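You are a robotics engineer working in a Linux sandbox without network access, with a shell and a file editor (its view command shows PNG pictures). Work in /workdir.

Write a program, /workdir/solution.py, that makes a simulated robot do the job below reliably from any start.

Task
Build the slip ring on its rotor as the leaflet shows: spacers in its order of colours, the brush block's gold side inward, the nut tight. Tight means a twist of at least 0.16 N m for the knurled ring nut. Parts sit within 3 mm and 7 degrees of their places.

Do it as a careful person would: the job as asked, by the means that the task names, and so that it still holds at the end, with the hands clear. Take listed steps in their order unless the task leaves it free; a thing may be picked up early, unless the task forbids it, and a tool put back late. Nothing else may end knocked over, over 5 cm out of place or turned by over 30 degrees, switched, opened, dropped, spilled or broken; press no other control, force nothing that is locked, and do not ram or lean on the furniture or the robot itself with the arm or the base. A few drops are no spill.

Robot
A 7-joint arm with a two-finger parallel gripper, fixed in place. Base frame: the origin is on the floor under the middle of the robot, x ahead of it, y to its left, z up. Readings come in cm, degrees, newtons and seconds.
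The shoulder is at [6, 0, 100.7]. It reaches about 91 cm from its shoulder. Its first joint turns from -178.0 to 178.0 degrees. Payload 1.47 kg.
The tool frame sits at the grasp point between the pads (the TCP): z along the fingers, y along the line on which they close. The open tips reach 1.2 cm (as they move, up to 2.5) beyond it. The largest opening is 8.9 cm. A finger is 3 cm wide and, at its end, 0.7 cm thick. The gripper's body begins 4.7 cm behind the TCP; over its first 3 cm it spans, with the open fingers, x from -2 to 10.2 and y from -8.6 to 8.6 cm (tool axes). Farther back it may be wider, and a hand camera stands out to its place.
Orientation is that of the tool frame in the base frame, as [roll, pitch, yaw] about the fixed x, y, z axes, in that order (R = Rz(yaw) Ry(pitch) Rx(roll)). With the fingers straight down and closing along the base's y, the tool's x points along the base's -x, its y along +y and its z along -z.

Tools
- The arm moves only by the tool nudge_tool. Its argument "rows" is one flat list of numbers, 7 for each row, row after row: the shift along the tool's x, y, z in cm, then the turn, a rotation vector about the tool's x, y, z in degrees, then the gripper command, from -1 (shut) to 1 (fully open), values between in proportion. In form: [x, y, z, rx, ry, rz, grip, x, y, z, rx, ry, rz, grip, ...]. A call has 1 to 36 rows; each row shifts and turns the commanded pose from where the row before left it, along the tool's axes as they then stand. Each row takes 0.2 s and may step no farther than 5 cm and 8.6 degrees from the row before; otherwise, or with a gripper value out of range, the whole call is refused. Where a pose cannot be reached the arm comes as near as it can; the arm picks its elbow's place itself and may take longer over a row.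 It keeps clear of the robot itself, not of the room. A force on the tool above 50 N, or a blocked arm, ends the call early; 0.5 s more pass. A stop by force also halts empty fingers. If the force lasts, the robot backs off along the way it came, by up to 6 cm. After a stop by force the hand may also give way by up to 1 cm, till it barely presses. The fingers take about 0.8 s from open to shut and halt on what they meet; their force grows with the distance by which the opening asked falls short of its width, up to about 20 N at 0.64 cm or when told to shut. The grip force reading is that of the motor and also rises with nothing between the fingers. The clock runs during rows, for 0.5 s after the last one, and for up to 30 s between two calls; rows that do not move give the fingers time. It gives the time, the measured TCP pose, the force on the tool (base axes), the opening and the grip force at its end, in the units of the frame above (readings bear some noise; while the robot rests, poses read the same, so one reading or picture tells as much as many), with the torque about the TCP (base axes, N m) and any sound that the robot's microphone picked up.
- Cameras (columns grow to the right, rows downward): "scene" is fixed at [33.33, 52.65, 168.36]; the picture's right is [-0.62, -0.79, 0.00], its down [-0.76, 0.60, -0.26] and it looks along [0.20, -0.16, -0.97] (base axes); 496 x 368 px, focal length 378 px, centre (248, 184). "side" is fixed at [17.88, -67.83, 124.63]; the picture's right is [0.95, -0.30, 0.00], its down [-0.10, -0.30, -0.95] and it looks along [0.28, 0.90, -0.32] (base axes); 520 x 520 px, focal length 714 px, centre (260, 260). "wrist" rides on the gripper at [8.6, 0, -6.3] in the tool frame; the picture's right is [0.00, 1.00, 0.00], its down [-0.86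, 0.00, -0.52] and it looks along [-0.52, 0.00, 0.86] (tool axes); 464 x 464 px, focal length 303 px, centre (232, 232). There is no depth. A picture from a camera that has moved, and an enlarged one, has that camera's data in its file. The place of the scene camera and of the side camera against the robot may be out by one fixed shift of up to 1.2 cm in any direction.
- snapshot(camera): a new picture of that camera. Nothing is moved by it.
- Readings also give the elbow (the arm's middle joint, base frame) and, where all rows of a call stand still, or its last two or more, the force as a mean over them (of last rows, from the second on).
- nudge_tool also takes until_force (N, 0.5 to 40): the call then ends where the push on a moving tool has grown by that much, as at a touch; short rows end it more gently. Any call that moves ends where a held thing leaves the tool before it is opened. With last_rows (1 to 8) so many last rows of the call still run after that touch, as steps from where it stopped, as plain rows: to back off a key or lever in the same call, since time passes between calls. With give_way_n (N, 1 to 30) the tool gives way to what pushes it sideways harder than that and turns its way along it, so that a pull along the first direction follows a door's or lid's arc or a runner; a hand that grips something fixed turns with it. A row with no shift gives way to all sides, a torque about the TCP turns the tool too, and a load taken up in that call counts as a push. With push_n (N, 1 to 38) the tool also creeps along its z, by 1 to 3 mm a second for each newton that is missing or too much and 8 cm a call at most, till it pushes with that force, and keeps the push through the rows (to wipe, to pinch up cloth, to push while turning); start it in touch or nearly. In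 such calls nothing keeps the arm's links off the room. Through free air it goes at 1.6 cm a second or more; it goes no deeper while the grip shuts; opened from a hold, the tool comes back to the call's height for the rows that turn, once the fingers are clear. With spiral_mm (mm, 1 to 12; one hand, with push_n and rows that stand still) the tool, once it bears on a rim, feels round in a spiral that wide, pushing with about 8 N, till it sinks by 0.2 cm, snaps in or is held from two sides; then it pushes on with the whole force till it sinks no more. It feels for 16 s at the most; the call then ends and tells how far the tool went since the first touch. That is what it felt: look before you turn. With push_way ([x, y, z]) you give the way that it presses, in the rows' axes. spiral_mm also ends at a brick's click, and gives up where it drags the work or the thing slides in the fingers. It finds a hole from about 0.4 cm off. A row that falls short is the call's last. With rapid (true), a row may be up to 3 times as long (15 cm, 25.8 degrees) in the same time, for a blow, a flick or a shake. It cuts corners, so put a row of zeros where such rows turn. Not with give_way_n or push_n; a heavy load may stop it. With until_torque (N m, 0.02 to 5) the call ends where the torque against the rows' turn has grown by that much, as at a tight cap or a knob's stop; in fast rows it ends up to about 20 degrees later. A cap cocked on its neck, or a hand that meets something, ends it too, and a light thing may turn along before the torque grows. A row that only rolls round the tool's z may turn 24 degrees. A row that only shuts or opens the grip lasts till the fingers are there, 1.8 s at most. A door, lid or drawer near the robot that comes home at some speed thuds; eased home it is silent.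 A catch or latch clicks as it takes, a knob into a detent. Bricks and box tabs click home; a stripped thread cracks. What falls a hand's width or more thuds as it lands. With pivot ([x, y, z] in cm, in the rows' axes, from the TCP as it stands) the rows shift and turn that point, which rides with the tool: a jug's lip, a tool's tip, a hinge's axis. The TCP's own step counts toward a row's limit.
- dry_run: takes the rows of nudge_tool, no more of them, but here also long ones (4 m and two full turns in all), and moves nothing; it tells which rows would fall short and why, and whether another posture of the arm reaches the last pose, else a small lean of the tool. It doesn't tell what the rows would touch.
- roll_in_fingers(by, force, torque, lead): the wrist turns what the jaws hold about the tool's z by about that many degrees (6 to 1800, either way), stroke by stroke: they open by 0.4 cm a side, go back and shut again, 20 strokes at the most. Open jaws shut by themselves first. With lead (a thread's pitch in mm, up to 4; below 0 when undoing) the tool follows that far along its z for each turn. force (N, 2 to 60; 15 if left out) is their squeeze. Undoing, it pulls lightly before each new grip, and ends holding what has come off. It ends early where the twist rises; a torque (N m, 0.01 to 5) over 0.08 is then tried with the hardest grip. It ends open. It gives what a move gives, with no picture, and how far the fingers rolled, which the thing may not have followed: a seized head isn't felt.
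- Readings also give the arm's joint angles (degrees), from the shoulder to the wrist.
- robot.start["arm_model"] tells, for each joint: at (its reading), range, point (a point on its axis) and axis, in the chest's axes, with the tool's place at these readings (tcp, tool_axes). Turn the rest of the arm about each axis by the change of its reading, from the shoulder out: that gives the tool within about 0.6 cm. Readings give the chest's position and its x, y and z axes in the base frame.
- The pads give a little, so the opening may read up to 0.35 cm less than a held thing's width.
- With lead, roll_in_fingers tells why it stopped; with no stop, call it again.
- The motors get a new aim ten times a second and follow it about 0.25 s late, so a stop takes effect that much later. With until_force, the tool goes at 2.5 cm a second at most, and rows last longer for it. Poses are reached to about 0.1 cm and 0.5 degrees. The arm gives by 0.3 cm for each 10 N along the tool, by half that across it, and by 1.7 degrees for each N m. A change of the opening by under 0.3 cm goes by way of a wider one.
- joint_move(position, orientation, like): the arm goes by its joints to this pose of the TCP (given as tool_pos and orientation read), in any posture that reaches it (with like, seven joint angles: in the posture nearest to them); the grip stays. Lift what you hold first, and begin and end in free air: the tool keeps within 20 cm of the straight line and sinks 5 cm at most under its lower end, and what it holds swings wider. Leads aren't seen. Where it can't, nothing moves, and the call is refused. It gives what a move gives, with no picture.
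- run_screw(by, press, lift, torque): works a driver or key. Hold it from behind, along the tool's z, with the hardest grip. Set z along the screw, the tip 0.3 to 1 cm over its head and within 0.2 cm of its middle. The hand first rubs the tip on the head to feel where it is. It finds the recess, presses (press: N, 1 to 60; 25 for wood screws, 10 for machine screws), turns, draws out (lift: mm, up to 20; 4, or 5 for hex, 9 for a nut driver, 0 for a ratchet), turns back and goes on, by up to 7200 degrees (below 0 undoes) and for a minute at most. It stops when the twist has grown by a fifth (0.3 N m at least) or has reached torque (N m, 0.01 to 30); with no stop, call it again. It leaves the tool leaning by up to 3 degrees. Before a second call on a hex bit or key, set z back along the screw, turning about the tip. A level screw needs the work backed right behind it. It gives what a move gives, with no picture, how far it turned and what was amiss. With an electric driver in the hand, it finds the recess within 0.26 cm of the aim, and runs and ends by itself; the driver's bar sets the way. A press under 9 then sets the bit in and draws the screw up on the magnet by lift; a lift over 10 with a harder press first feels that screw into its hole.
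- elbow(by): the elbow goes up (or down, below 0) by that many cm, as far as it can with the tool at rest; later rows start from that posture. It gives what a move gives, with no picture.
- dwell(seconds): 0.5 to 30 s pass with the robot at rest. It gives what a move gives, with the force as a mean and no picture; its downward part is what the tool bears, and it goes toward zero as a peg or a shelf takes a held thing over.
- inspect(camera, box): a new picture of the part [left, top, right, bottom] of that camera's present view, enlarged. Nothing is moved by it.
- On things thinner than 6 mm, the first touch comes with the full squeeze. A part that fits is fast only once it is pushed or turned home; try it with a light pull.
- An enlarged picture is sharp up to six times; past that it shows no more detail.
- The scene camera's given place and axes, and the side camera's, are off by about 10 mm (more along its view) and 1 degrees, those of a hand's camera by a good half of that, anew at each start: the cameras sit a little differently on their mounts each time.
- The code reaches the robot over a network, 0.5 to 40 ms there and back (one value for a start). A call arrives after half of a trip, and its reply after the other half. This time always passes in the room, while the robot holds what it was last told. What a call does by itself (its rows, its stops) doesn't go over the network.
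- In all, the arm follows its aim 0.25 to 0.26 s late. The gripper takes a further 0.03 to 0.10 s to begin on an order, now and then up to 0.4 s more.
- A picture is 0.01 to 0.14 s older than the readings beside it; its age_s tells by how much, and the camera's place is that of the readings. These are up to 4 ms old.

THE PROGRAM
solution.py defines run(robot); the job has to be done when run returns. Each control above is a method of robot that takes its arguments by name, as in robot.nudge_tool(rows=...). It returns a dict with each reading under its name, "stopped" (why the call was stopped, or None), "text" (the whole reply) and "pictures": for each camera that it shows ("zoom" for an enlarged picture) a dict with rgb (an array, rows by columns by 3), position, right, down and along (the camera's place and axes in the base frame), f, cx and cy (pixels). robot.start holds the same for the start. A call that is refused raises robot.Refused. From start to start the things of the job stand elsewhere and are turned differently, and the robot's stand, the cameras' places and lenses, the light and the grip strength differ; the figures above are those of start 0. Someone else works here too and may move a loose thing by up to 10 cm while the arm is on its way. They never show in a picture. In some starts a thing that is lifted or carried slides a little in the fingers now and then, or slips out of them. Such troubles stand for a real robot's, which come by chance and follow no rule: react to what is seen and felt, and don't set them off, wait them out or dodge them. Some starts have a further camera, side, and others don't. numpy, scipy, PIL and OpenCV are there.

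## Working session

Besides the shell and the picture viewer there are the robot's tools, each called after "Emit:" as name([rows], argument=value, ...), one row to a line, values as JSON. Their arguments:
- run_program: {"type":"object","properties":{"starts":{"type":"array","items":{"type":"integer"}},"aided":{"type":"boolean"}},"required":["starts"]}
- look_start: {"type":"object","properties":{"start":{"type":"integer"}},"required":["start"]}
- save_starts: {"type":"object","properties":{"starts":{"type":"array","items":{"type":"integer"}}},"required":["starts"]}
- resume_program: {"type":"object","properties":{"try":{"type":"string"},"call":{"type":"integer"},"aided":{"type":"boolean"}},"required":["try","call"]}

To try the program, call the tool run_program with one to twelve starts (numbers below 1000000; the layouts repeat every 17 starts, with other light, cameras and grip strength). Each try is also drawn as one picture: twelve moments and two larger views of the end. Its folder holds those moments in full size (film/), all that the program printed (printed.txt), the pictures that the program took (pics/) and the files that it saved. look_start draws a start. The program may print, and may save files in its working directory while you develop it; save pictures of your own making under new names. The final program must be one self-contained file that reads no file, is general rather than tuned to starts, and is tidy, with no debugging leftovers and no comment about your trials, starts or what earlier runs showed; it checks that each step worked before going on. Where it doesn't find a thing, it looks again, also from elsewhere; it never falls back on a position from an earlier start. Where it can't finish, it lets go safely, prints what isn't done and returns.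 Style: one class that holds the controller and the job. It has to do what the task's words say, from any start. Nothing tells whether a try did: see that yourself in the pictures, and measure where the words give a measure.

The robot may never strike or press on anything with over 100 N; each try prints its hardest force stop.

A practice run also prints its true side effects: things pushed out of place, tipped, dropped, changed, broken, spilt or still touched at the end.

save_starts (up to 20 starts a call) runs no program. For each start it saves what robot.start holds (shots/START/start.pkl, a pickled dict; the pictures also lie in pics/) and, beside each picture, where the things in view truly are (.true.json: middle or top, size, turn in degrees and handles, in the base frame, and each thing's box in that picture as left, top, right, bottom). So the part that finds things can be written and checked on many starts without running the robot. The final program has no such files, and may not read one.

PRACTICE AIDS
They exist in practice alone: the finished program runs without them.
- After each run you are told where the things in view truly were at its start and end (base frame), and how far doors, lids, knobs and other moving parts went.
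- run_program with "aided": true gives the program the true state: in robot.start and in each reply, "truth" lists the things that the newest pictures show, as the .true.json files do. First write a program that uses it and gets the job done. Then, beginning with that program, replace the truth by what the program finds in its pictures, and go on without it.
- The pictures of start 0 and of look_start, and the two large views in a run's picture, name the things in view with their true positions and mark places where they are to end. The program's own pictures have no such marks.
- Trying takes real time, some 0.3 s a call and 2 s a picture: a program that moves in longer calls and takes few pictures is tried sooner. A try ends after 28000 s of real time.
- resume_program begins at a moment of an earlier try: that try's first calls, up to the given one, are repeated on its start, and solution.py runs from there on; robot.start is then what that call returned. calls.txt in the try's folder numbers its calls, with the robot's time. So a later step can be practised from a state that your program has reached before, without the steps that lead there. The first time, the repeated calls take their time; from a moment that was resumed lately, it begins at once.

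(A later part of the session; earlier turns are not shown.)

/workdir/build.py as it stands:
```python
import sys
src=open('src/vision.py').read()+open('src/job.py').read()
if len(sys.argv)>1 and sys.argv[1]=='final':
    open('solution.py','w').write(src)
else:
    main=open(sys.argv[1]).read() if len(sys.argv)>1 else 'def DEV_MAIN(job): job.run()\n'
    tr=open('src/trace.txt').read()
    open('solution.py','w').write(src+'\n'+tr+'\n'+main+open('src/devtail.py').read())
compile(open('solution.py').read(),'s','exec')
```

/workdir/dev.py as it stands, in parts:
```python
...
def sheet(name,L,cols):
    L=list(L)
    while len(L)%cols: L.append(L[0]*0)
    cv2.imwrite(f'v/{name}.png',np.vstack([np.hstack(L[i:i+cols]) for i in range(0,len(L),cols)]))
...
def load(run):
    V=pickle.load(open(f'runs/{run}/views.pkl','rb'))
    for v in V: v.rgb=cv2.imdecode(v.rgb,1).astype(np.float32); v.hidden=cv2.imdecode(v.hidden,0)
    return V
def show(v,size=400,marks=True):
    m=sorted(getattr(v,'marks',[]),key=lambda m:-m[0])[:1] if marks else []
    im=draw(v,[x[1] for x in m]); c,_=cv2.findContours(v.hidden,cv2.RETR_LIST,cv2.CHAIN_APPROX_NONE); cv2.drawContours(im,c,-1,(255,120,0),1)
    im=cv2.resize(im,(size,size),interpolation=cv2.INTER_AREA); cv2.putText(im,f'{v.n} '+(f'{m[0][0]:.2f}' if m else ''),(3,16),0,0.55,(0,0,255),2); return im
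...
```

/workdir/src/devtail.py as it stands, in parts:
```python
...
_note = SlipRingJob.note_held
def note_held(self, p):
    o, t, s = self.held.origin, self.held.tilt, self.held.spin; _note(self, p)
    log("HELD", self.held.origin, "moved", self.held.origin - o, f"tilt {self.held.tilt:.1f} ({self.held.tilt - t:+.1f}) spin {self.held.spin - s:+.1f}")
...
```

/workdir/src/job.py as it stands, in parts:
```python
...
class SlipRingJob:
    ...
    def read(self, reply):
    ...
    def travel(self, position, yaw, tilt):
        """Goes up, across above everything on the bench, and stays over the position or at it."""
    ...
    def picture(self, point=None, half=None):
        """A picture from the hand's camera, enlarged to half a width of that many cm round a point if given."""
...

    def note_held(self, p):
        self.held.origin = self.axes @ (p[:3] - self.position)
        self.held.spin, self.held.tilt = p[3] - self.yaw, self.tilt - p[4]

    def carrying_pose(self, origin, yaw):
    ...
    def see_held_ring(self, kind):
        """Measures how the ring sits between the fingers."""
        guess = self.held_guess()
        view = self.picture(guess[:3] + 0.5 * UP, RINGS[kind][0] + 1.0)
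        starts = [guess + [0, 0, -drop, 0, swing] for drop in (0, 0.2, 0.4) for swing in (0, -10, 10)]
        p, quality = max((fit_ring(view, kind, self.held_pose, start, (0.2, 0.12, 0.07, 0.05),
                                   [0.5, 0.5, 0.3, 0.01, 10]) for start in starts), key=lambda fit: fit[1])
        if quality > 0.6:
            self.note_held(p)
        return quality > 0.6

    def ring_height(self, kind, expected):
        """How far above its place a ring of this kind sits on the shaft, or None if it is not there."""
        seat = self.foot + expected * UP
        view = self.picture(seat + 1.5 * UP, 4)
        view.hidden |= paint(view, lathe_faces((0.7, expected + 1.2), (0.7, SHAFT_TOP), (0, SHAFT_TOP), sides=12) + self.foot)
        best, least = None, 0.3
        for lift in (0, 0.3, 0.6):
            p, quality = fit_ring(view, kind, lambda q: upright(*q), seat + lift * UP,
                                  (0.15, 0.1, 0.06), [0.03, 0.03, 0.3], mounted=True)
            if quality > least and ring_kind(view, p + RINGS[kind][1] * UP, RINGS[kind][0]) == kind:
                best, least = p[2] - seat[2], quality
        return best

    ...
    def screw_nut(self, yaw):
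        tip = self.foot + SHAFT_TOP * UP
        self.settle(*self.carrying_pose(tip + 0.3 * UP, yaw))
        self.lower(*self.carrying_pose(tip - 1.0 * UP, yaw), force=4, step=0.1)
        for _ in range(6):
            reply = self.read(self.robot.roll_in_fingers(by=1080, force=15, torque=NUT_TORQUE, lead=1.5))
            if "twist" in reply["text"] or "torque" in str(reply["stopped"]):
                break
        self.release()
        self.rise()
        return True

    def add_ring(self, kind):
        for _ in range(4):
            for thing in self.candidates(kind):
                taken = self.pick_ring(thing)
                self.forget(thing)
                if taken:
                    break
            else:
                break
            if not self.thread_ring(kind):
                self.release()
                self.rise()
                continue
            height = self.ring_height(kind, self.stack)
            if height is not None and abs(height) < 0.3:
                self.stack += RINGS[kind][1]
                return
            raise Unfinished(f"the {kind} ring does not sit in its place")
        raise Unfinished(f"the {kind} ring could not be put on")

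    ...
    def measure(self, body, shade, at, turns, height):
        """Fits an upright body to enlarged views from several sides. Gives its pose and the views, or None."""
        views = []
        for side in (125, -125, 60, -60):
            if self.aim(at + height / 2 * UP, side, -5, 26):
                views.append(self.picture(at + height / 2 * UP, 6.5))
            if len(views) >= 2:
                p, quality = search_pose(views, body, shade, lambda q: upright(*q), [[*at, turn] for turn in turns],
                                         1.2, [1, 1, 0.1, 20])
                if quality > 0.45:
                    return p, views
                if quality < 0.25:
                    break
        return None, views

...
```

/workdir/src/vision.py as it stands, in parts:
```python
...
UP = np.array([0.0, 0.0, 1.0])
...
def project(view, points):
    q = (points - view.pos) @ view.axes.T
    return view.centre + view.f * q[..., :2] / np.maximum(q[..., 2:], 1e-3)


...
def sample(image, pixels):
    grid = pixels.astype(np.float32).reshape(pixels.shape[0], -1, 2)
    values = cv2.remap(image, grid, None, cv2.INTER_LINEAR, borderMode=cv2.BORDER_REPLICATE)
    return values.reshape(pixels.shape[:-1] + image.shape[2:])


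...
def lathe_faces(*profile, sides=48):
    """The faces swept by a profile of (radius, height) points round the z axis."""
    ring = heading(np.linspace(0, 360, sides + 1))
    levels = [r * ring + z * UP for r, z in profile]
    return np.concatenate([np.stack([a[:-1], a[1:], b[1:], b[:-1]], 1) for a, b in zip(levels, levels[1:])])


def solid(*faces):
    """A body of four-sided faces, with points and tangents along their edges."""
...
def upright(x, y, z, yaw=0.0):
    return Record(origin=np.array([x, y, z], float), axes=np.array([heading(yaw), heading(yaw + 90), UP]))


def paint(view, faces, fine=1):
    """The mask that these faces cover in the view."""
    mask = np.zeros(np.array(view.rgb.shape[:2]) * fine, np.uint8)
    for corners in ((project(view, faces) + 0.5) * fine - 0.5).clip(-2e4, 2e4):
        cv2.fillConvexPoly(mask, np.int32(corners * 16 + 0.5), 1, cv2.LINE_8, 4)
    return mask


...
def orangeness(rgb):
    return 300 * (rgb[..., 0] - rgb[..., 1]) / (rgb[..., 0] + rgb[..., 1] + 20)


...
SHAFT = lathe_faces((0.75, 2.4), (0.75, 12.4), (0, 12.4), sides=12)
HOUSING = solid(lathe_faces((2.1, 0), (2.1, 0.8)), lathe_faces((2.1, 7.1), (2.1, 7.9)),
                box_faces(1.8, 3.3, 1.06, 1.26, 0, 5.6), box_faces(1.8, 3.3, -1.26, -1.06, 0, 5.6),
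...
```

View /workdir/v/a.png

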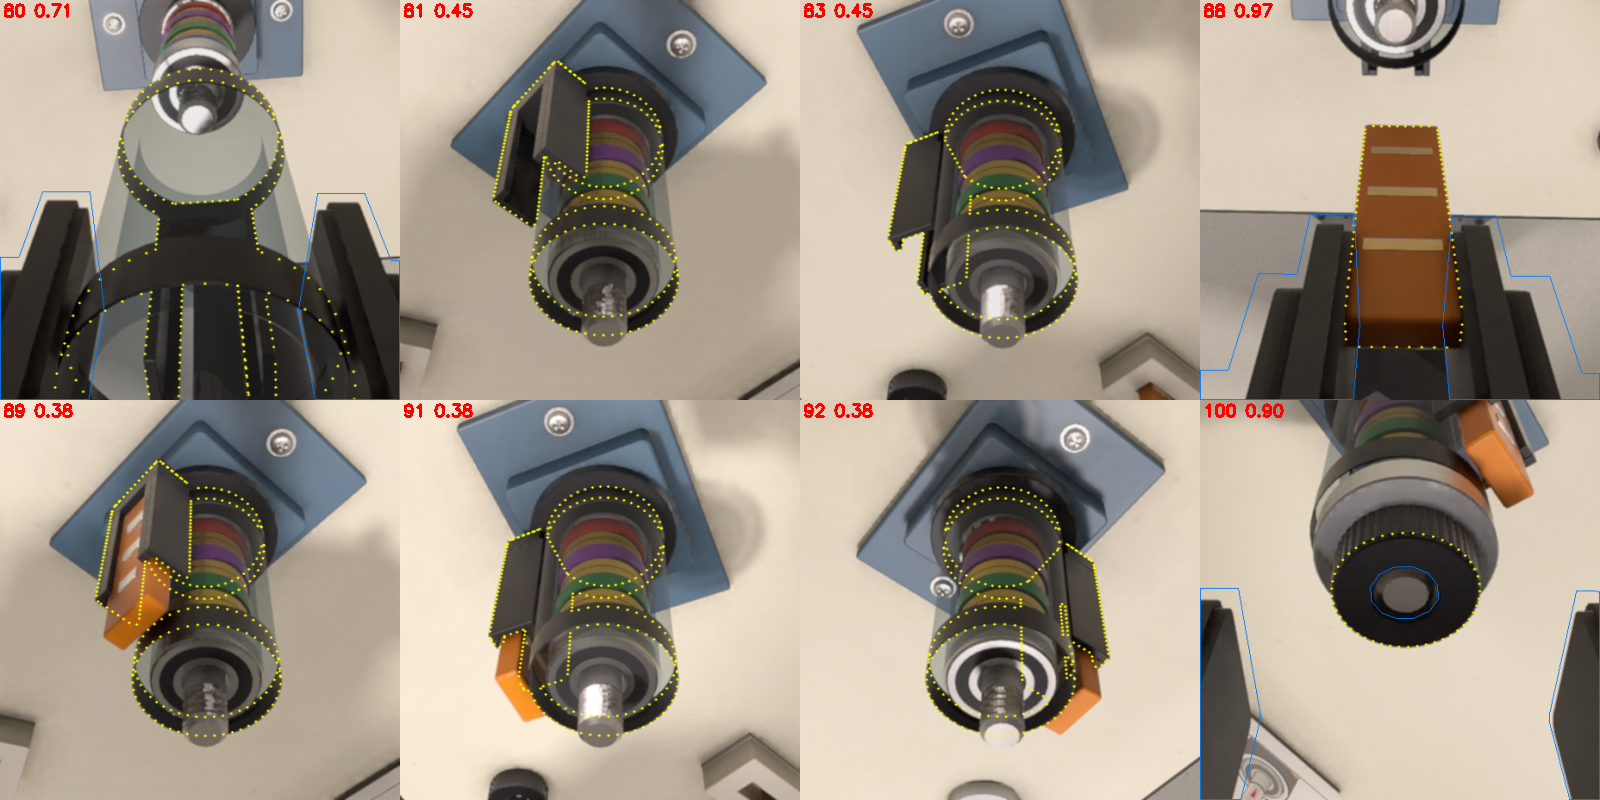

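```bash
cd /workdir && python3 - <<'E'
p='src/job.py'; s=open(p).read()
s=s.replace('''    def note_held(self, p):
        self.held.origin = self.axes @ (p[:3] - self.position)
        self.held.spin, self.held.tilt = p[3] - self.yaw, self.tilt - p[4]
''','''    def note_held(self, p, view):
        """Takes over a measured pose. Small changes of depth and swing, which one view judges poorly, are ignored."""
        origin, ray = self.axes @ (p[:3] - self.position), self.axes @ (p[:3] - view.pos)
        if abs(origin[2] - self.held.origin[2]) < 0.28:
            origin += ray * (self.held.origin[2] - origin[2]) / ray[2]
        if abs(self.tilt - p[4] - self.held.tilt) > 2.5:
            self.held.tilt = self.tilt - p[4]
        self.held.origin, self.held.spin = origin, p[3] - self.yaw
''')
s=s.replace("self.note_held(p)","self.note_held(p, view)")
s=s.replace('''        seat = self.foot + expected * UP
        view = self.picture(seat + 1.5 * UP, 4)''','''        seat = self.foot + expected * UP
        if abs(self.tilt) > 10:
            self.travel(self.foot, self.yaw, 0)
        view = self.picture(seat + 1.5 * UP, 4)''')
s=s.replace("if height is not None and abs(height) < 0.3:","if height is not None and -0.45 < height < 0.3:")
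s=s.replace('''                views.append(self.picture(at + height / 2 * UP, 6.5))
''','''                views.append(self.picture(at + height / 2 * UP, 6.5))
                views[-1].hidden |= paint(views[-1], CORE + self.foot)
''')
s=s.replace('''            if "twist" in reply["text"] or "torque" in str(reply["stopped"]):
                break''','''            if "torque asked" in reply["text"]:
                break''')
open(p,'w').write(s)
p='src/vision.py'; s=open(p).read()
s=s.replace("HOUSING = solid(","CORE = lathe_faces((2.8, 1.8), (2.8, 2.4), (1.7, 2.4), (1.7, 10.3), (0.7, 10.3), (0.7, 12.4), (0, 12.4), sides=24)\nHOUSING = solid(")
open(p,'w').write(s)
p='src/devtail.py'; s=open(p).read()
s=s.replace("def note_held(self, p):","def note_held(self, p, view):").replace("_note(self, p)","_note(self, p, view)")
open(p,'w').write(s)
E
python3 build.py; cat > t_blk.py <<'E'
from dev import *
V=load('010_start4'); v=V[88]
pose=upright(39.6,43.55,87.84,225.91)
z=np.arange(0,6.6,0.05); P=np.stack([-0.42+0*z,0*z,z],1)@pose.axes+pose.origin
o=orangeness(sample(v.rgb,project(v,P)[None]))[0]
print(z[o<0.62*np.median(o)])
E
python3 t_blk.py
```

```text
[0.   0.05 1.2  1.25 1.3  1.35 1.4  1.45 1.5  2.95 3.   3.05 3.1  3.15 3.2  3.25 4.7  4.75 4.8  4.85 4.9  4.95 5.  ]
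```

Emit:
run_program(starts=[1,2,3,5,6,7])

```text
start 1: the program ran to its end; ended at 360 s after 212 calls; force stops 0; side effects: none; picture: runs/011_start1/film.png
truly, at the start (base frame, cm): ball bearing middle [28.5, 31.4, 74.5], turned 9.0 degrees; red spacer middle [50.6, 30.5, 74.4], turned -163.0 degrees; brass contact ring middle [35.0, 44.3, 74.4], turned 167.0 degrees; purple spacer middle [15.5, 45.1, 74.4], turned -66.0 degrees; brass contact ring middle [48.9, 42.3, 74.4], turned -71.0 degrees; green spacer middle [24.1, 58.3, 74.4], turned 166.0 degrees; brass contact ring middle [20.9, 53.0, 74.4], turned -34.0 degrees; blue spacer middle [29.3, 47.3, 74.4], turned -65.0 degrees; ball bearing middle [14.0, 52.0, 74.5], turned 37.0 degrees; clear housing middle [57.0, 15.3, 77.9], turned 138.0 degrees; orange brush block middle [59.2, 25.5, 77.7], turned -42.0 degrees; end cover middle [39.6, 49.4, 74.4], turned 81.0 degrees; knurled ring nut middle [43.0, 25.4, 74.6], turned -76.0 degrees; slip ring rotor middle [37.8, 35.0, 80.4], turned -45.0 degrees; scrap tray middle [1.8, 59.0, 75.4], turned -45.0 degrees
truly, at the end (base frame, cm): ball bearing middle [37.8, 35.0, 76.9], turned 14.0 degrees; red spacer middle [37.9, 35.0, 77.8], turned 17.0 degrees; brass contact ring middle [37.9, 35.0, 78.6], turned 148.0 degrees; purple spacer middle [37.8, 35.0, 79.5], turned -72.0 degrees; brass contact ring middle [37.8, 35.0, 80.3], turned 91.0 degrees; green spacer middle [37.9, 35.0, 81.1], turned 141.0 degrees; brass contact ring middle [37.8, 35.0, 82.0], turned -60.0 degrees; blue spacer middle [37.8, 35.0, 82.8], turned -82.0 degrees; ball bearing middle [51.6, 31.8, 74.5], turned -12.0 degrees; clear housing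 middle [57.0, 15.3, 77.9], turned 138.0 degrees; orange brush block middle [59.2, 25.5, 77.7], turned -42.0 degrees; end cover middle [39.6, 49.4, 74.4], turned 81.0 degrees; knurled ring nut middle [43.0, 25.4, 74.6], turned -76.0 degrees; slip ring rotor middle [37.8, 35.0, 80.4], turned -45.0 degrees; leaflet middle [57.2, 54.4, 87.3], turned -45.0 degrees; brush stand middle [59.2, 25.5, 74.9], turned -42.0 degrees
inished(f"the {kind} ring does not sit in its place")
<run_path>.Unfinished: the bearing ring does not sit in its place

start 2: the program ran to its end; ended at 689 s after 343 calls; force stops 0; side effects: none; picture: runs/011_start2/film.png
truly, at the start (base frame, cm): ball bearing middle [25.9, 59.2, 74.5], turned 94.0 degrees; red spacer middle [25.4, 40.0, 74.4], turned -141.0 degrees; brass contact ring middle [33.2, 46.4, 74.4], turned -157.0 degrees; purple spacer middle [53.2, 39.9, 74.4], turned -168.0 degrees; brass contact ring middle [29.8, 51.5, 74.4], turned -120.0 degrees; green spacer middle [22.5, 45.3, 74.4], turned -83.0 degrees; brass contact ring middle [34.7, 54.9, 74.4], turned 116.0 degrees; blue spacer middle [40.1, 50.4, 74.4], turned -2.0 degrees; ball bearing middle [43.0, 21.9, 74.5], turned -102.0 degrees; clear housing middle [61.2, 34.6, 77.9], turned -44.0 degrees; orange brush block middle [52.6, 25.5, 77.7], turned -54.0 degrees; end cover middle [63.9, 20.9, 74.4], turned -8.0 degrees; knurled ring nut middle [55.8, 16.5, 74.6], turned 162.0 degrees; slip ring rotor middle [41.4, 38.5, 80.4], turned -45.0 degrees; brush stand middle [52.6, 25.5, 74.9], turned -54.0 degrees
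truly, at the end (base frame, cm): ball bearing middle [41.4, 38.5, 83.7], turned 69.0 degrees; red spacer middle [41.3, 38.6, 77.8], turned 175.0 degrees; brass contact ring middle [41.4, 38.5, 78.6], turned 160.0 degrees; purple spacer middle [41.4, 38.5, 79.5], turned 76.0 degrees; brass contact ring middle [41.4, 38.5, 82.0], turned -138.0 degrees; green spacer middle [41.3, 38.6, 81.1], turned -107.0 degrees; brass contact ring middle [41.4, 38.5, 80.3], turned 101.0 degrees; blue spacer middle [41.4, 38.5, 82.8], turned -10.0 degrees; ball bearing middle [41.3, 38.5, 76.9], turned -101.0 degrees; clear housing middle [40.9, 38.1, 80.3], turned -46.0 degrees; orange brush block middle [39.4, 36.7, 80.5], turned -46.0 degrees; end cover middle [41.4, 38.6, 84.7], turned 28.0 degrees; knurled ring nut middle [41.4, 38.5, 85.9], turned -38.0 degrees; slip ring rotor middle [41.4, 38.5, 80.4], turned -45.0 degrees; brush stand middle [52.6, 25.5, 74.9], turned -54.0 degrees; leaflet middle [60.7, 57.9, 87.3], turned -45.0 degrees

start 3: the program ran to its end; ended at 722 s after 304 calls; force stops 0; side effects: none; picture: runs/011_start3/film.png
truly, at the start (base frame, cm): ball bearing middle [18.7, 53.0, 74.5], turned 135.0 degrees; red spacer middle [29.8, 55.9, 74.4], turned 64.0 degrees; brass contact ring middle [27.9, 45.4, 74.4], turned 170.0 degrees; purple spacer middle [55.0, 15.0, 74.4], turned -116.0 degrees; brass contact ring middle [36.0, 61.3, 74.4], turned -113.0 degrees; green spacer middle [54.4, 42.7, 74.4], turned 8.0 degrees; brass contact ring middle [40.9, 44.7, 74.4], turned 67.0 degrees; blue spacer middle [24.9, 36.9, 74.4], turned -138.0 degrees; ball bearing middle [41.9, 19.6, 74.5], turned 23.0 degrees; clear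 housing middle [59.3, 36.4, 77.9], turned 92.0 degrees; orange brush block middle [55.8, 25.5, 77.7], turned -82.0 degrees; end cover middle [37.7, 28.7, 74.4], turned 85.0 degrees; knurled ring nut middle [50.5, 11.4, 74.6], turned 67.0 degrees; black clamp knob middle [-2.5, 68.9, 83.2], turned -45.0 degrees; scrap tray middle [8.8, 59.0, 75.4], turned -45.0 degrees; blue contact lid middle [-2.5, 68.9, 81.7], turned -45.0 degrees
truly, at the end (base frame, cm): ball bearing middle [44.9, 35.0, 83.7], turned 107.0 degrees; red spacer middle [44.9, 35.0, 77.8], turned 40.0 degrees; brass contact ring middle [44.9, 35.0, 80.3], turned 151.0 degrees; purple spacer middle [44.9, 35.0, 79.5], turned -82.0 degrees; brass contact ring middle [44.9, 35.0, 82.0], turned -141.0 degrees; green spacer middle [44.9, 35.0, 81.1], turned -78.0 degrees; brass contact ring middle [44.9, 35.0, 78.6], turned 38.0 degrees; blue spacer middle [44.9, 35.0, 82.8], turned -156.0 degrees; ball bearing middle [44.9, 35.0, 76.9], turned 31.0 degrees; clear housing middle [44.4, 34.6, 80.3], turned -46.0 degrees; orange brush block middle [43.0, 33.2, 80.5], turned -46.0 degrees; end cover middle [44.9, 35.0, 84.7], turned -76.0 degrees; knurled ring nut middle [44.9, 35.0, 85.8], turned 156.0 degrees; slip ring rotor middle [44.9, 35.0, 80.4], turned -45.0 degrees; brush stand middle [55.7, 25.5, 74.9], turned -82.0 degrees; leaflet middle [63.4, 54.4, 87.3], turned -44.0 degrees

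start 5: the program ran to its end; ended at 121 s after 50 calls; force stops 0; side effects: none; picture: runs/011_start5/film.png
truly, at the start (base frame, cm): ball bearing middle [18.9, 55.8, 74.5], turned -164.0 degrees; red spacer middle [32.7, 39.0, 74.4], turned -90.0 degrees; brass contact ring middle [40.2, 74.7, 74.4], turned 14.0 degrees; purple spacer middle [53.3, 49.2, 74.4], turned 19.0 degrees; brass contact ring middle [32.7, 60.4, 74.4], turned 89.0 degrees; green spacer middle [58.9, 45.6, 74.4], turned -123.0 degrees; brass contact ring middle [32.2, 48.0, 74.4], turned 154.0 degrees; blue spacer middle [35.6, 67.8, 74.4], turned 51.0 degrees; ball bearing middle [41.6, 52.4, 74.5], turned -27.0 degrees; clear housing middle [50.8, 26.9, 77.9], turned -140.0 degrees; orange brush block middle [62.9, 31.8, 77.7], turned -15.0 degrees; end cover middle [56.1, 15.8, 74.4], turned 131.0 degrees; knurled ring nut middle [56.5, 35.6, 74.6], turned -61.0 degrees; scrap tray middle [8.8, 66.1, 75.4], turned -45.0 degrees; black clamp knob middle [-2.5, 76.0, 83.2], turned -45.0 degrees
truly, at the end (base frame, cm): ball bearing middle [18.9, 55.8, 74.5], turned -164.0 degrees; red spacer middle [32.7, 39.0, 74.4], turned -90.0 degrees; brass contact ring middle [40.2, 74.7, 74.4], turned 14.0 degrees; purple spacer middle [53.3, 49.2, 74.4], turned 19.0 degrees; brass contact ring middle [32.7, 60.4, 74.4], turned 89.0 degrees; green spacer middle [58.9, 45.6, 74.4], turned -123.0 degrees; brass contact ring middle [32.2, 48.0, 74.4], turned 154.0 degrees; blue spacer middle [35.6, 67.8, 74.4], turned 51.0 degrees; ball bearing middle [45.0, 42.2, 86.3], turned -48.0 degrees; clear housing middle [50.8, 26.9, 77.9], turned -140.0 degrees; orange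 brush block middle [62.9, 31.8, 77.7], turned -15.0 degrees; end cover middle [56.1, 15.8, 74.4], turned 131.0 degrees; knurled ring nut middle [56.5, 35.6, 74.6], turned -61.0 degrees; slip ring rotor middle [44.9, 42.1, 80.4], turned -45.0 degrees; brush stand middle [62.9, 31.8, 74.9], turned -15.0 degrees; leaflet middle [64.3, 61.4, 87.3], turned -45.0 degrees
inished(f"the {kind} ring does not sit in its place")
<run_path>.Unfinished: the bearing ring does not sit in its place

start 6: the program ran to its end; ended at 695 s after 326 calls; force stops 0; side effects: none; picture: runs/011_start6/film.png
truly, at the start (base frame, cm): ball bearing middle [48.5, 56.3, 74.5], turned -172.0 degrees; red spacer middle [27.7, 69.4, 74.4], turned -95.0 degrees; brass contact ring middle [26.2, 57.2, 74.4], turned 170.0 degrees; purple spacer middle [35.9, 60.0, 74.4], turned -104.0 degrees; brass contact ring middle [42.3, 54.5, 74.4], turned -112.0 degrees; green spacer middle [24.1, 45.4, 74.4], turned -54.0 degrees; brass contact ring middle [45.0, 34.6, 74.4], turned -144.0 degrees; blue spacer middle [15.6, 64.0, 74.4], turned 17.0 degrees; ball bearing middle [50.5, 39.9, 74.5], turned -87.0 degrees; clear housing middle [29.3, 49.4, 77.9], turned 55.0 degrees; orange brush block middle [58.2, 30.7, 77.7], turned -7.0 degrees; end cover middle [63.1, 37.4, 74.4], turned 138.0 degrees; knurled ring nut middle [34.6, 41.4, 74.6], turned -79.0 degrees; scrap tray middle [5.3, 69.6, 75.4], turned -45.0 degrees
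truly, at the end (base frame, cm): ball bearing middle [41.4, 45.6, 83.7], turned -162.0 degrees; red spacer middle [41.4, 45.6, 77.8], turned -119.0 degrees; brass contact ring middle [41.4, 45.6, 82.0], turned 73.0 degrees; purple spacer middle [41.4, 45.6, 79.5], turned -115.0 degrees; brass contact ring middle [41.3, 45.6, 78.6], turned -123.0 degrees; green spacer middle [41.4, 45.6, 81.1], turned 141.0 degrees; brass contact ring middle [41.4, 45.6, 80.3], turned -133.0 degrees; blue spacer middle [41.3, 45.6, 82.8], turned -12.0 degrees; ball bearing middle [41.4, 45.6, 76.9], turned -45.0 degrees; clear housing middle [41.0, 45.2, 80.3], turned -43.0 degrees; orange brush block middle [39.6, 43.7, 80.5], turned -43.0 degrees; end cover middle [41.4, 45.6, 84.7], turned 178.0 degrees; knurled ring nut middle [41.4, 45.6, 85.8], turned 147.0 degrees; slip ring rotor middle [41.4, 45.6, 80.4], turned -44.0 degrees; brush stand middle [58.2, 30.7, 74.9], turned -7.0 degrees; leaflet middle [60.7, 65.0, 87.3], turned -45.0 degrees

start 7: the program ran to its end; ended at 159 s after 72 calls; force stops 0; side effects: none; picture: runs/011_start7/film.png
truly, at the start (base frame, cm): ball bearing middle [27.8, 34.1, 74.5], turned -95.0 degrees; red spacer middle [32.1, 28.5, 74.4], turned 107.0 degrees; brass contact ring middle [22.1, 49.6, 74.4], turned 84.0 degrees; purple spacer middle [36.4, 43.8, 74.4], turned -74.0 degrees; brass contact ring middle [16.9, 37.8, 74.4], turned -17.0 degrees; green spacer middle [8.6, 47.1, 74.4], turned -99.0 degrees; brass contact ring middle [24.1, 55.7, 74.4], turned -86.0 degrees; blue spacer middle [23.3, 42.0, 74.4], turned -143.0 degrees; ball bearing middle [41.0, 47.8, 74.5], turned -111.0 degrees;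 clear housing middle [41.5, 19.5, 77.9], turned 88.0 degrees; orange brush block middle [54.5, 36.9, 77.7], turned -51.0 degrees; end cover middle [57.1, 26.6, 74.4], turned 57.0 degrees; knurled ring nut middle [44.6, 12.0, 74.6], turned -111.0 degrees; slip ring rotor middle [37.8, 35.0, 80.4], turned -45.0 degrees; brush stand middle [54.5, 36.9, 74.9], turned -51.0 degrees; leaflet middle [56.0, 54.3, 87.3], turned -46.0 degrees
truly, at the end (base frame, cm): ball bearing middle [27.8, 34.1, 74.5], turned -95.0 degrees; red spacer middle [32.1, 28.5, 74.4], turned 107.0 degrees; brass contact ring middle [22.1, 49.6, 74.4], turned 84.0 degrees; purple spacer middle [36.4, 43.8, 74.4], turned -74.0 degrees; brass contact ring middle [16.9, 37.8, 74.4], turned -17.0 degrees; green spacer middle [8.6, 47.1, 74.4], turned -99.0 degrees; brass contact ring middle [24.1, 55.7, 74.4], turned -86.0 degrees; blue spacer middle [23.3, 42.0, 74.4], turned -143.0 degrees; ball bearing middle [46.6, 47.8, 74.5], turned 70.0 degrees; clear housing middle [41.5, 19.5, 77.9], turned 88.0 degrees; orange brush block middle [54.5, 36.9, 77.7], turned -51.0 degrees; end cover middle [57.1, 26.6, 74.4], turned 57.0 degrees; knurled ring nut middle [44.6, 12.0, 74.6], turned -111.0 degrees; slip ring rotor middle [37.8, 35.0, 80.4], turned -45.0 degrees; brush stand middle [54.5, 36.9, 74.9], turned -51.0 degrees; leaflet middle [56.0, 54.3, 87.3], turned -46.0 degrees
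inished(f"the {kind} ring does not sit in its place")
<run_path>.Unfinished: the bearing ring does not sit in its place
```

```bash
cd /workdir; for s in 1 5 7; do echo == $s; n=$(grep -n "^grasp" runs/011_start$s/log.txt | tail -1 | cut -d: -f1); tail -n +$((n-1)) runs/011_start$s/log.txt | grep -v "^  File\|^    \|^Trace\|^pick_ring\|^lower" | sed "s/ j\[[^]]*\]//; s/'push_way[^}]*//" | cut -c1-330; done; for s in 2 3 6; do grep -B2 "roll_" runs/011_start$s/log.txt | sed "s/ j\[[^]]*\]//; s/{[^}]*}//" | cut -c1-200; done
```

```text
== 1
  #199 nudge n1  t343.4 [14.0, 52.18, 76.7] [179.7, -0.1, 81.3] F[0.31, -0.08, 0.04] gap3.19
grasp(([13.97 52.3  76.54], 81.37, 0), 3.20, [13.93 52.33 73.99]) -> True
  #200 nudge n6  t345.1 [13.95, 52.09, 90.51] [-179.8, 0.1, 81.3] F[-0.5, -0.5, -0.5] gap3.19
  #201 elbow n0 {'by': 15} t346.0 [13.95, 52.13, 90.51] [-179.8, 0.1, 81.3] F[0.5, -1.0, -1.1] gap3.19 out of reach, approached as far as the arm can: row 1
  #202 nudge n10  t348.5 [37.73, 34.92, 90.85] [180.0, -0.5, 48.0] F[0.5, 0.7, -0.9] gap3.19
  #203 inspect view54
HELD [-0.48 -0.03  3.1 ] moved [-0.61 -0.03  0.39] tilt -6.3 (-6.4) spin -0.0
  #204 nudge n1  t349.5 [38.33, 35.68, 89.78] [180.0, 6.6, 47.9] F[-0.3, -0.1, -0.1] gap3.19
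  #205 nudge n1  t350.2 [38.51, 35.66, 89.56] [-180.0, 6.7, 47.9] F[0.8, -0.1, -0.6] gap3.19
  #206 nudge n1  t350.9 [38.4, 35.64, 89.62] [179.8, 6.0, 47.4] F[-0.4, 0.1, -0.3] gap3.19
  #207 nudge n11 {'until_force': 4} t353.0 [38.42, 35.69, 88.92] [-179.8, 6.3, 47.9] F[-0.2, -0.2, 0.0] gap3.19 stopped in row 8: the force on the tool changed by as much as was asked; the commanded pose now lies on the row's line, as far along as the tool got
  #208 nudge n4 {'push_n': 8, 'spiral_mm': 3, } t357.4 [38.69, 35.83, 88.26] [-179.7, 6.5, 48.0] F[-0.39, -0.44, 6.29] gap3.19 the tool went since the first touch: [0.2, 0.13, -0.52] stopped in row 4: it sank and bears again, or is held from two sides; the commanded pose is now the measured one
insert([37.81 35.04 86.29], 47.77, 1.20) -> True
  #209 nudge n7 {'until_force': 5} t358.4 [38.75, 35.88, 88.26] [-179.7, 6.5, 48.0] F[-0.1, 0.2, 0.1] gap3.19 stopped in row 3: the force on the tool changed by as much as was asked; the commanded pose now lies on the row's line, as far along as the tool got
  #210 nudge n1  t359.3 [38.66, 35.84, 88.25] [-179.9, 6.3, 47.9] F[0.17, -0.05, 0.38] gap4.35 heard: thud
  #211 nudge n1  t360.1 [38.75, 35.89, 90.42] [-179.9, 6.3, 47.9] F[0.0, -0.4, -0.9] gap4.35
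thread_ring(bearing) -> True
  #212 inspect view55
ring_height(bearing, 9.30) -> None
<run_path>.Unfinished: the bearing ring does not sit in its place

END foot [37.81 35.04 73.99] front 44.97350311287173 leaflet [50.01 47.22 73.99] mount [ 0.74 -0.18  0.14 -0.66 -0.36  0.39] real 410 cpu 59
== 5
  #36 nudge n1  t98.9 [41.87, 52.55, 76.49] [-179.8, -0.1, 66.0] F[0.3, 0.25, 1.42] gap3.21
grasp(([41.81 52.65 76.44], 65.81, 0), 3.20, [41.85 52.68 73.89]) -> True
  #37 nudge n6  t100.6 [41.78, 52.45, 90.37] [179.8, 0.0, 65.9] F[0.6, -0.6, -0.2] gap3.21
  #38 nudge n4  t101.9 [44.94, 42.12, 90.57] [-180.0, 0.2, 47.1] F[-0.2, 0.2, -0.9] gap3.21
  #39 inspect view17
HELD [-0.61 -0.02  3.11] moved [-0.72 -0.02  0.51] tilt -5.7 (-5.8) spin -0.0
  #40 nudge n1  t102.8 [45.63, 42.87, 89.57] [179.8, 5.3, 47.6] F[0.5, -0.8, -1.3] gap3.21
  #41 nudge n1  t103.7 [45.48, 42.7, 89.44] [-179.8, 5.9, 47.1] F[0.6, -1.1, 0.0] gap3.21
  #42 nudge n1  t104.5 [45.52, 42.85, 89.54] [-179.8, 6.0, 47.1] F[0.0, -0.6, -0.7] gap3.21
  #43 nudge n1  t105.2 [45.54, 42.66, 89.62] [179.8, 5.3, 47.1] F[0.4, 0.7, -0.7] gap3.21
  #44 nudge n1  t105.9 [45.6, 42.79, 89.49] [-179.8, 6.0, 47.6] F[-0.7, 0.6, -0.2] gap3.21
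  #45 nudge n10 {'until_force': 4} t108.1 [45.46, 42.81, 88.67] [179.7, 5.9, 47.6] F[-0.3, 0.4, 0.1] gap3.21 stopped in row 8: the force on the tool changed by as much as was asked; the commanded pose now lies on the row's line, as far along as the tool got
  #46 nudge n4 {'push_n': 8, 'spiral_mm': 3, } t117.9 [45.25, 42.83, 88.14] [180.0, 5.9, 47.0] F[-0.2, -0.39, 7.09] gap3.16 the tool went since the first touch: [-0.21, 0.0, -0.53] stopped in row 4: it sank and bears again, or is held from two sides; the commanded pose is now the measured one
insert([44.91 42.1  86.19], 47.27, 1.20) -> True
  #47 nudge n20 {'until_force': 5} t119.0 [45.32, 42.85, 88.14] [-180.0, 5.7, 47.0] F[0.0, -0.8, 0.6] gap3.16 stopped in row 3: the force on the tool changed by as much as was asked; the commanded pose now lies on the row's line, as far along as the tool got
  #48 nudge n1  t119.9 [45.31, 42.85, 88.11] [-180.0, 5.7, 47.0] F[-0.03, -0.21, 0.3] gap4.37
  #49 nudge n1  t120.6 [45.14, 42.81, 90.23] [-180.0, 5.9, 47.0] F[0.2, 0.0, 0.8] gap4.37
thread_ring(bearing) -> True
  #50 inspect view18
ring_height(bearing, 2.40) -> None
<run_path>.Unfinished: the bearing ring does not sit in its place

END foot [44.91 42.1  73.89] front 45.06610701413196 leaflet [57.07 54.29 73.89] mount [ 0.67 -0.15 -0.28 -0.11  0.27  0.45] real 159 cpu 41
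== 7
  #60 nudge n1  t126.9 [40.87, 47.63, 76.56] [-180.0, -0.4, -156.0] F[0.19, -0.26, -0.12] gap3.19
grasp(([40.86 47.61 76.54], 203.68, 0), 3.20, [40.82 47.61 73.98]) -> True
  #61 nudge n6  t128.7 [40.8, 47.53, 90.54] [-180.0, -0.4, -156.0] F[0.1, 0.0, 0.1] gap3.19
  #62 elbow n0 {'by': 15} t129.9 [40.78, 47.53, 90.54] [-180.0, -0.3, -156.0] F[-0.3, -0.2, -0.5] gap3.19 out of reach, approached as far as the arm can: row 1
  #63 nudge n23  t135.1 [37.8, 34.95, 90.53] [179.8, -0.4, 47.7] F[-0.3, 0.3, -1.4] gap3.19
  #64 inspect view25
HELD [-0.53  0.06  3.09] moved [-0.57  0.06  0.51] tilt -5.3 (-5.7) spin -0.0
  #65 nudge n1  t136.0 [38.45, 35.65, 89.57] [-179.8, 5.2, 47.3] F[0.4, 0.0, -0.5] gap3.19
  #66 nudge n1  t136.8 [38.44, 35.63, 89.62] [179.7, 5.4, 47.8] F[-0.1, -0.3, -0.1] gap3.19
  #67 nudge n11 {'until_force': 4} t139.2 [38.45, 35.63, 88.76] [-179.8, 5.2, 47.8] F[0.3, -0.6, -0.3] gap3.19 stopped in row 10: the force on the tool changed by as much as was asked; the commanded pose now lies on the row's line, as far along as the tool got
  #68 nudge n4 {'push_n': 8, 'spiral_mm': 3, } t156.4 [38.51, 35.84, 88.24] [179.9, 5.1, 47.0] F[-0.29, -0.03, 7.29] gap3.19 the tool went since the first touch: [0.02, 0.17, -0.4]
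insert([37.9  34.98 86.28], 47.63, 1.20) -> True
  #69 nudge n20 {'until_force': 5} t157.6 [38.53, 35.92, 88.17] [179.9, 5.3, 47.7] F[-0.2, 0.1, -0.5] gap3.17 stopped in row 3: the force on the tool changed by as much as was asked; the commanded pose now lies on the row's line, as far along as the tool got
  #70 nudge n1  t158.5 [38.44, 35.74, 88.16] [-179.9, 5.8, 47.7] F[-0.07, -0.12, -0.11] gap4.39
  #71 nudge n1  t159.2 [38.4, 35.8, 90.3] [-179.9, 5.5, 47.7] F[1.2, 0.8, -0.2] gap4.39
thread_ring(bearing) -> True
  #72 inspect view26
ring_height(bearing, 2.40) -> None
<run_path>.Unfinished: the bearing ring does not sit in its place

END foot [37.9  34.98 73.98] front 45.05042534058087 leaflet [49.47 46.58 73.98] mount [-0.4  -0.02  1.1   0.41 -0.73  0.02] real 210 cpu 46
  #334 nudge n13  t556.4 [41.35, 38.44, 88.74] [-179.8, -4.3, 47.1] F[-0.2, -0.3, 1.0] gap2.92 stopped in row 13: the force on the tool changed by as much as was asked; the commanded pose now lies on 
lower([41.29 38.47 88.25], 47.38, 4.37) -> 0.49
  #335 roll_ n0  t618.6 [41.04, 38.29, 88.6] [-178.5, 3.7, -113.2] F[0.04, -0.02, 0.21] gap4.46 fingers rolled: 1060.0 strokes: 7
  #336 roll_ n0  t678.6 [40.93, 38.4, 89.05] [-178.5, -4.0, 24.5] F[-0.15, 0.2, 0.83] gap0.01 fingers rolled: 635.0 strokes: 5 stopped: the grip shut on nothing
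  #337 roll_ n0  t680.6 [40.93, 38.4, 89.05] [-178.5, -4.0, 24.5] F[-0.03, -0.16, 0.03] gap0.01 fingers rolled: 0.0 strokes: 0 stopped: the jaws are shut, and hold nothing
  #338 roll_ n0  t682.6 [40.93, 38.4, 89.05] [-178.5, -4.0, 24.5] F[-0.08, 0.02, -0.09] gap0.01 fingers rolled: 0.0 strokes: 0 stopped: the jaws are shut, and hold nothing
  #339 roll_ n0  t684.6 [40.93, 38.39, 89.05] [-178.5, -4.0, 24.5] F[0.04, 0.18, -0.13] gap0.01 fingers rolled: 0.0 strokes: 0 stopped: the jaws are shut, and hold nothing
  #340 roll_ n0  t686.7 [40.93, 38.4, 89.05] [-178.5, -4.0, 24.5] F[0.0, -0.19, 0.17] gap0.01 fingers rolled: 0.0 strokes: 0 stopped: the jaws are shut, and hold nothing
  #295 nudge n13  t546.3 [44.91, 35.07, 88.64] [179.9, -3.9, 42.2] F[0.5, 0.4, -0.2] gap2.92 stopped in row 12: the force on the tool changed by as much as was asked; the commanded pose now lies on th
lower([44.88 35.05 88.18], 41.98, 3.72) -> 0.46
  #296 roll_ n0  t610.3 [44.58, 34.79, 88.55] [-179.1, 3.7, -118.5] F[0.19, 0.01, -0.05] gap4.43 fingers rolled: 1060.0 strokes: 7
  #297 roll_ n0  t671.0 [44.43, 34.75, 88.54] [-178.4, 3.5, -109.7] F[0.4, 0.01, 0.11] gap4.43 fingers rolled: 890.0 strokes: 6
  #298 roll_ n0  t713.9 [44.59, 34.49, 88.91] [-178.2, -2.8, 12.8] F[0.14, -0.33, 0.55] gap0.0 fingers rolled: 152.0 strokes: 3 stopped: the grip shut on nothing
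  #299 roll_ n0  t715.9 [44.59, 34.49, 88.91] [-178.2, -2.8, 12.8] F[0.21, 0.15, -0.01] gap0.0 fingers rolled: 0.0 strokes: 0 stopped: the jaws are shut, and hold nothing
  #300 roll_ n0  t718.0 [44.59, 34.49, 88.91] [-178.2, -2.8, 12.8] F[-0.06, 0.2, -0.12] gap0.0 fingers rolled: 0.0 strokes: 0 stopped: the jaws are shut, and hold nothing
  #301 roll_ n0  t720.0 [44.59, 34.49, 88.91] [-178.2, -2.8, 12.8] F[0.01, -0.15, -0.01] gap0.0 fingers rolled: 0.0 strokes: 0 stopped: the jaws are shut, and hold nothing
  #320 nudge n14  t537.5 [41.19, 45.41, 88.65] [179.9, -0.1, 52.1] F[0.6, -0.3, 0.4] gap2.98 stopped in row 13: the force on the tool changed by as much as was asked; the commanded pose now lies on th
lower([41.19 45.35 88.18], 52.24, -0.10) -> 0.47
  #321 roll_ n0  t599.0 [41.29, 45.57, 88.55] [-179.4, 0.8, -108.5] F[-0.05, 0.14, 0.03] gap4.5 fingers rolled: 1060.0 strokes: 7
  #322 roll_ n0  t659.5 [41.15, 45.61, 88.4] [-179.3, 0.7, -108.9] F[0.3, 0.01, -0.19] gap4.5 fingers rolled: 900.0 strokes: 6
  #323 roll_ n0  t693.3 [41.03, 45.6, 88.47] [179.9, -1.2, 60.4] F[0.26, -0.18, 0.09] gap4.5 fingers rolled: 191.0 strokes: 4 stopped: the twist at the wrist rose to the torque asked for
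```

```bash
cd /workdir && cat > pick.py <<'E'
from dev import *
# pick.py run:idx,idx run:idx ...
L=[]
for a in sys.argv[1:]:
    r,idx=a.split(':'); V=load(r); L+=[(V[int(i)]) for i in idx.split(',')]
n=len(L); sheet('a',[show(v,400 if n<=8 else 320) for v in L],min(n,4 if n<=8 else 5))
E
python3 pick.py 011_start1:53,54 011_start5:17 011_start7:25
```

```text
(no output)
```

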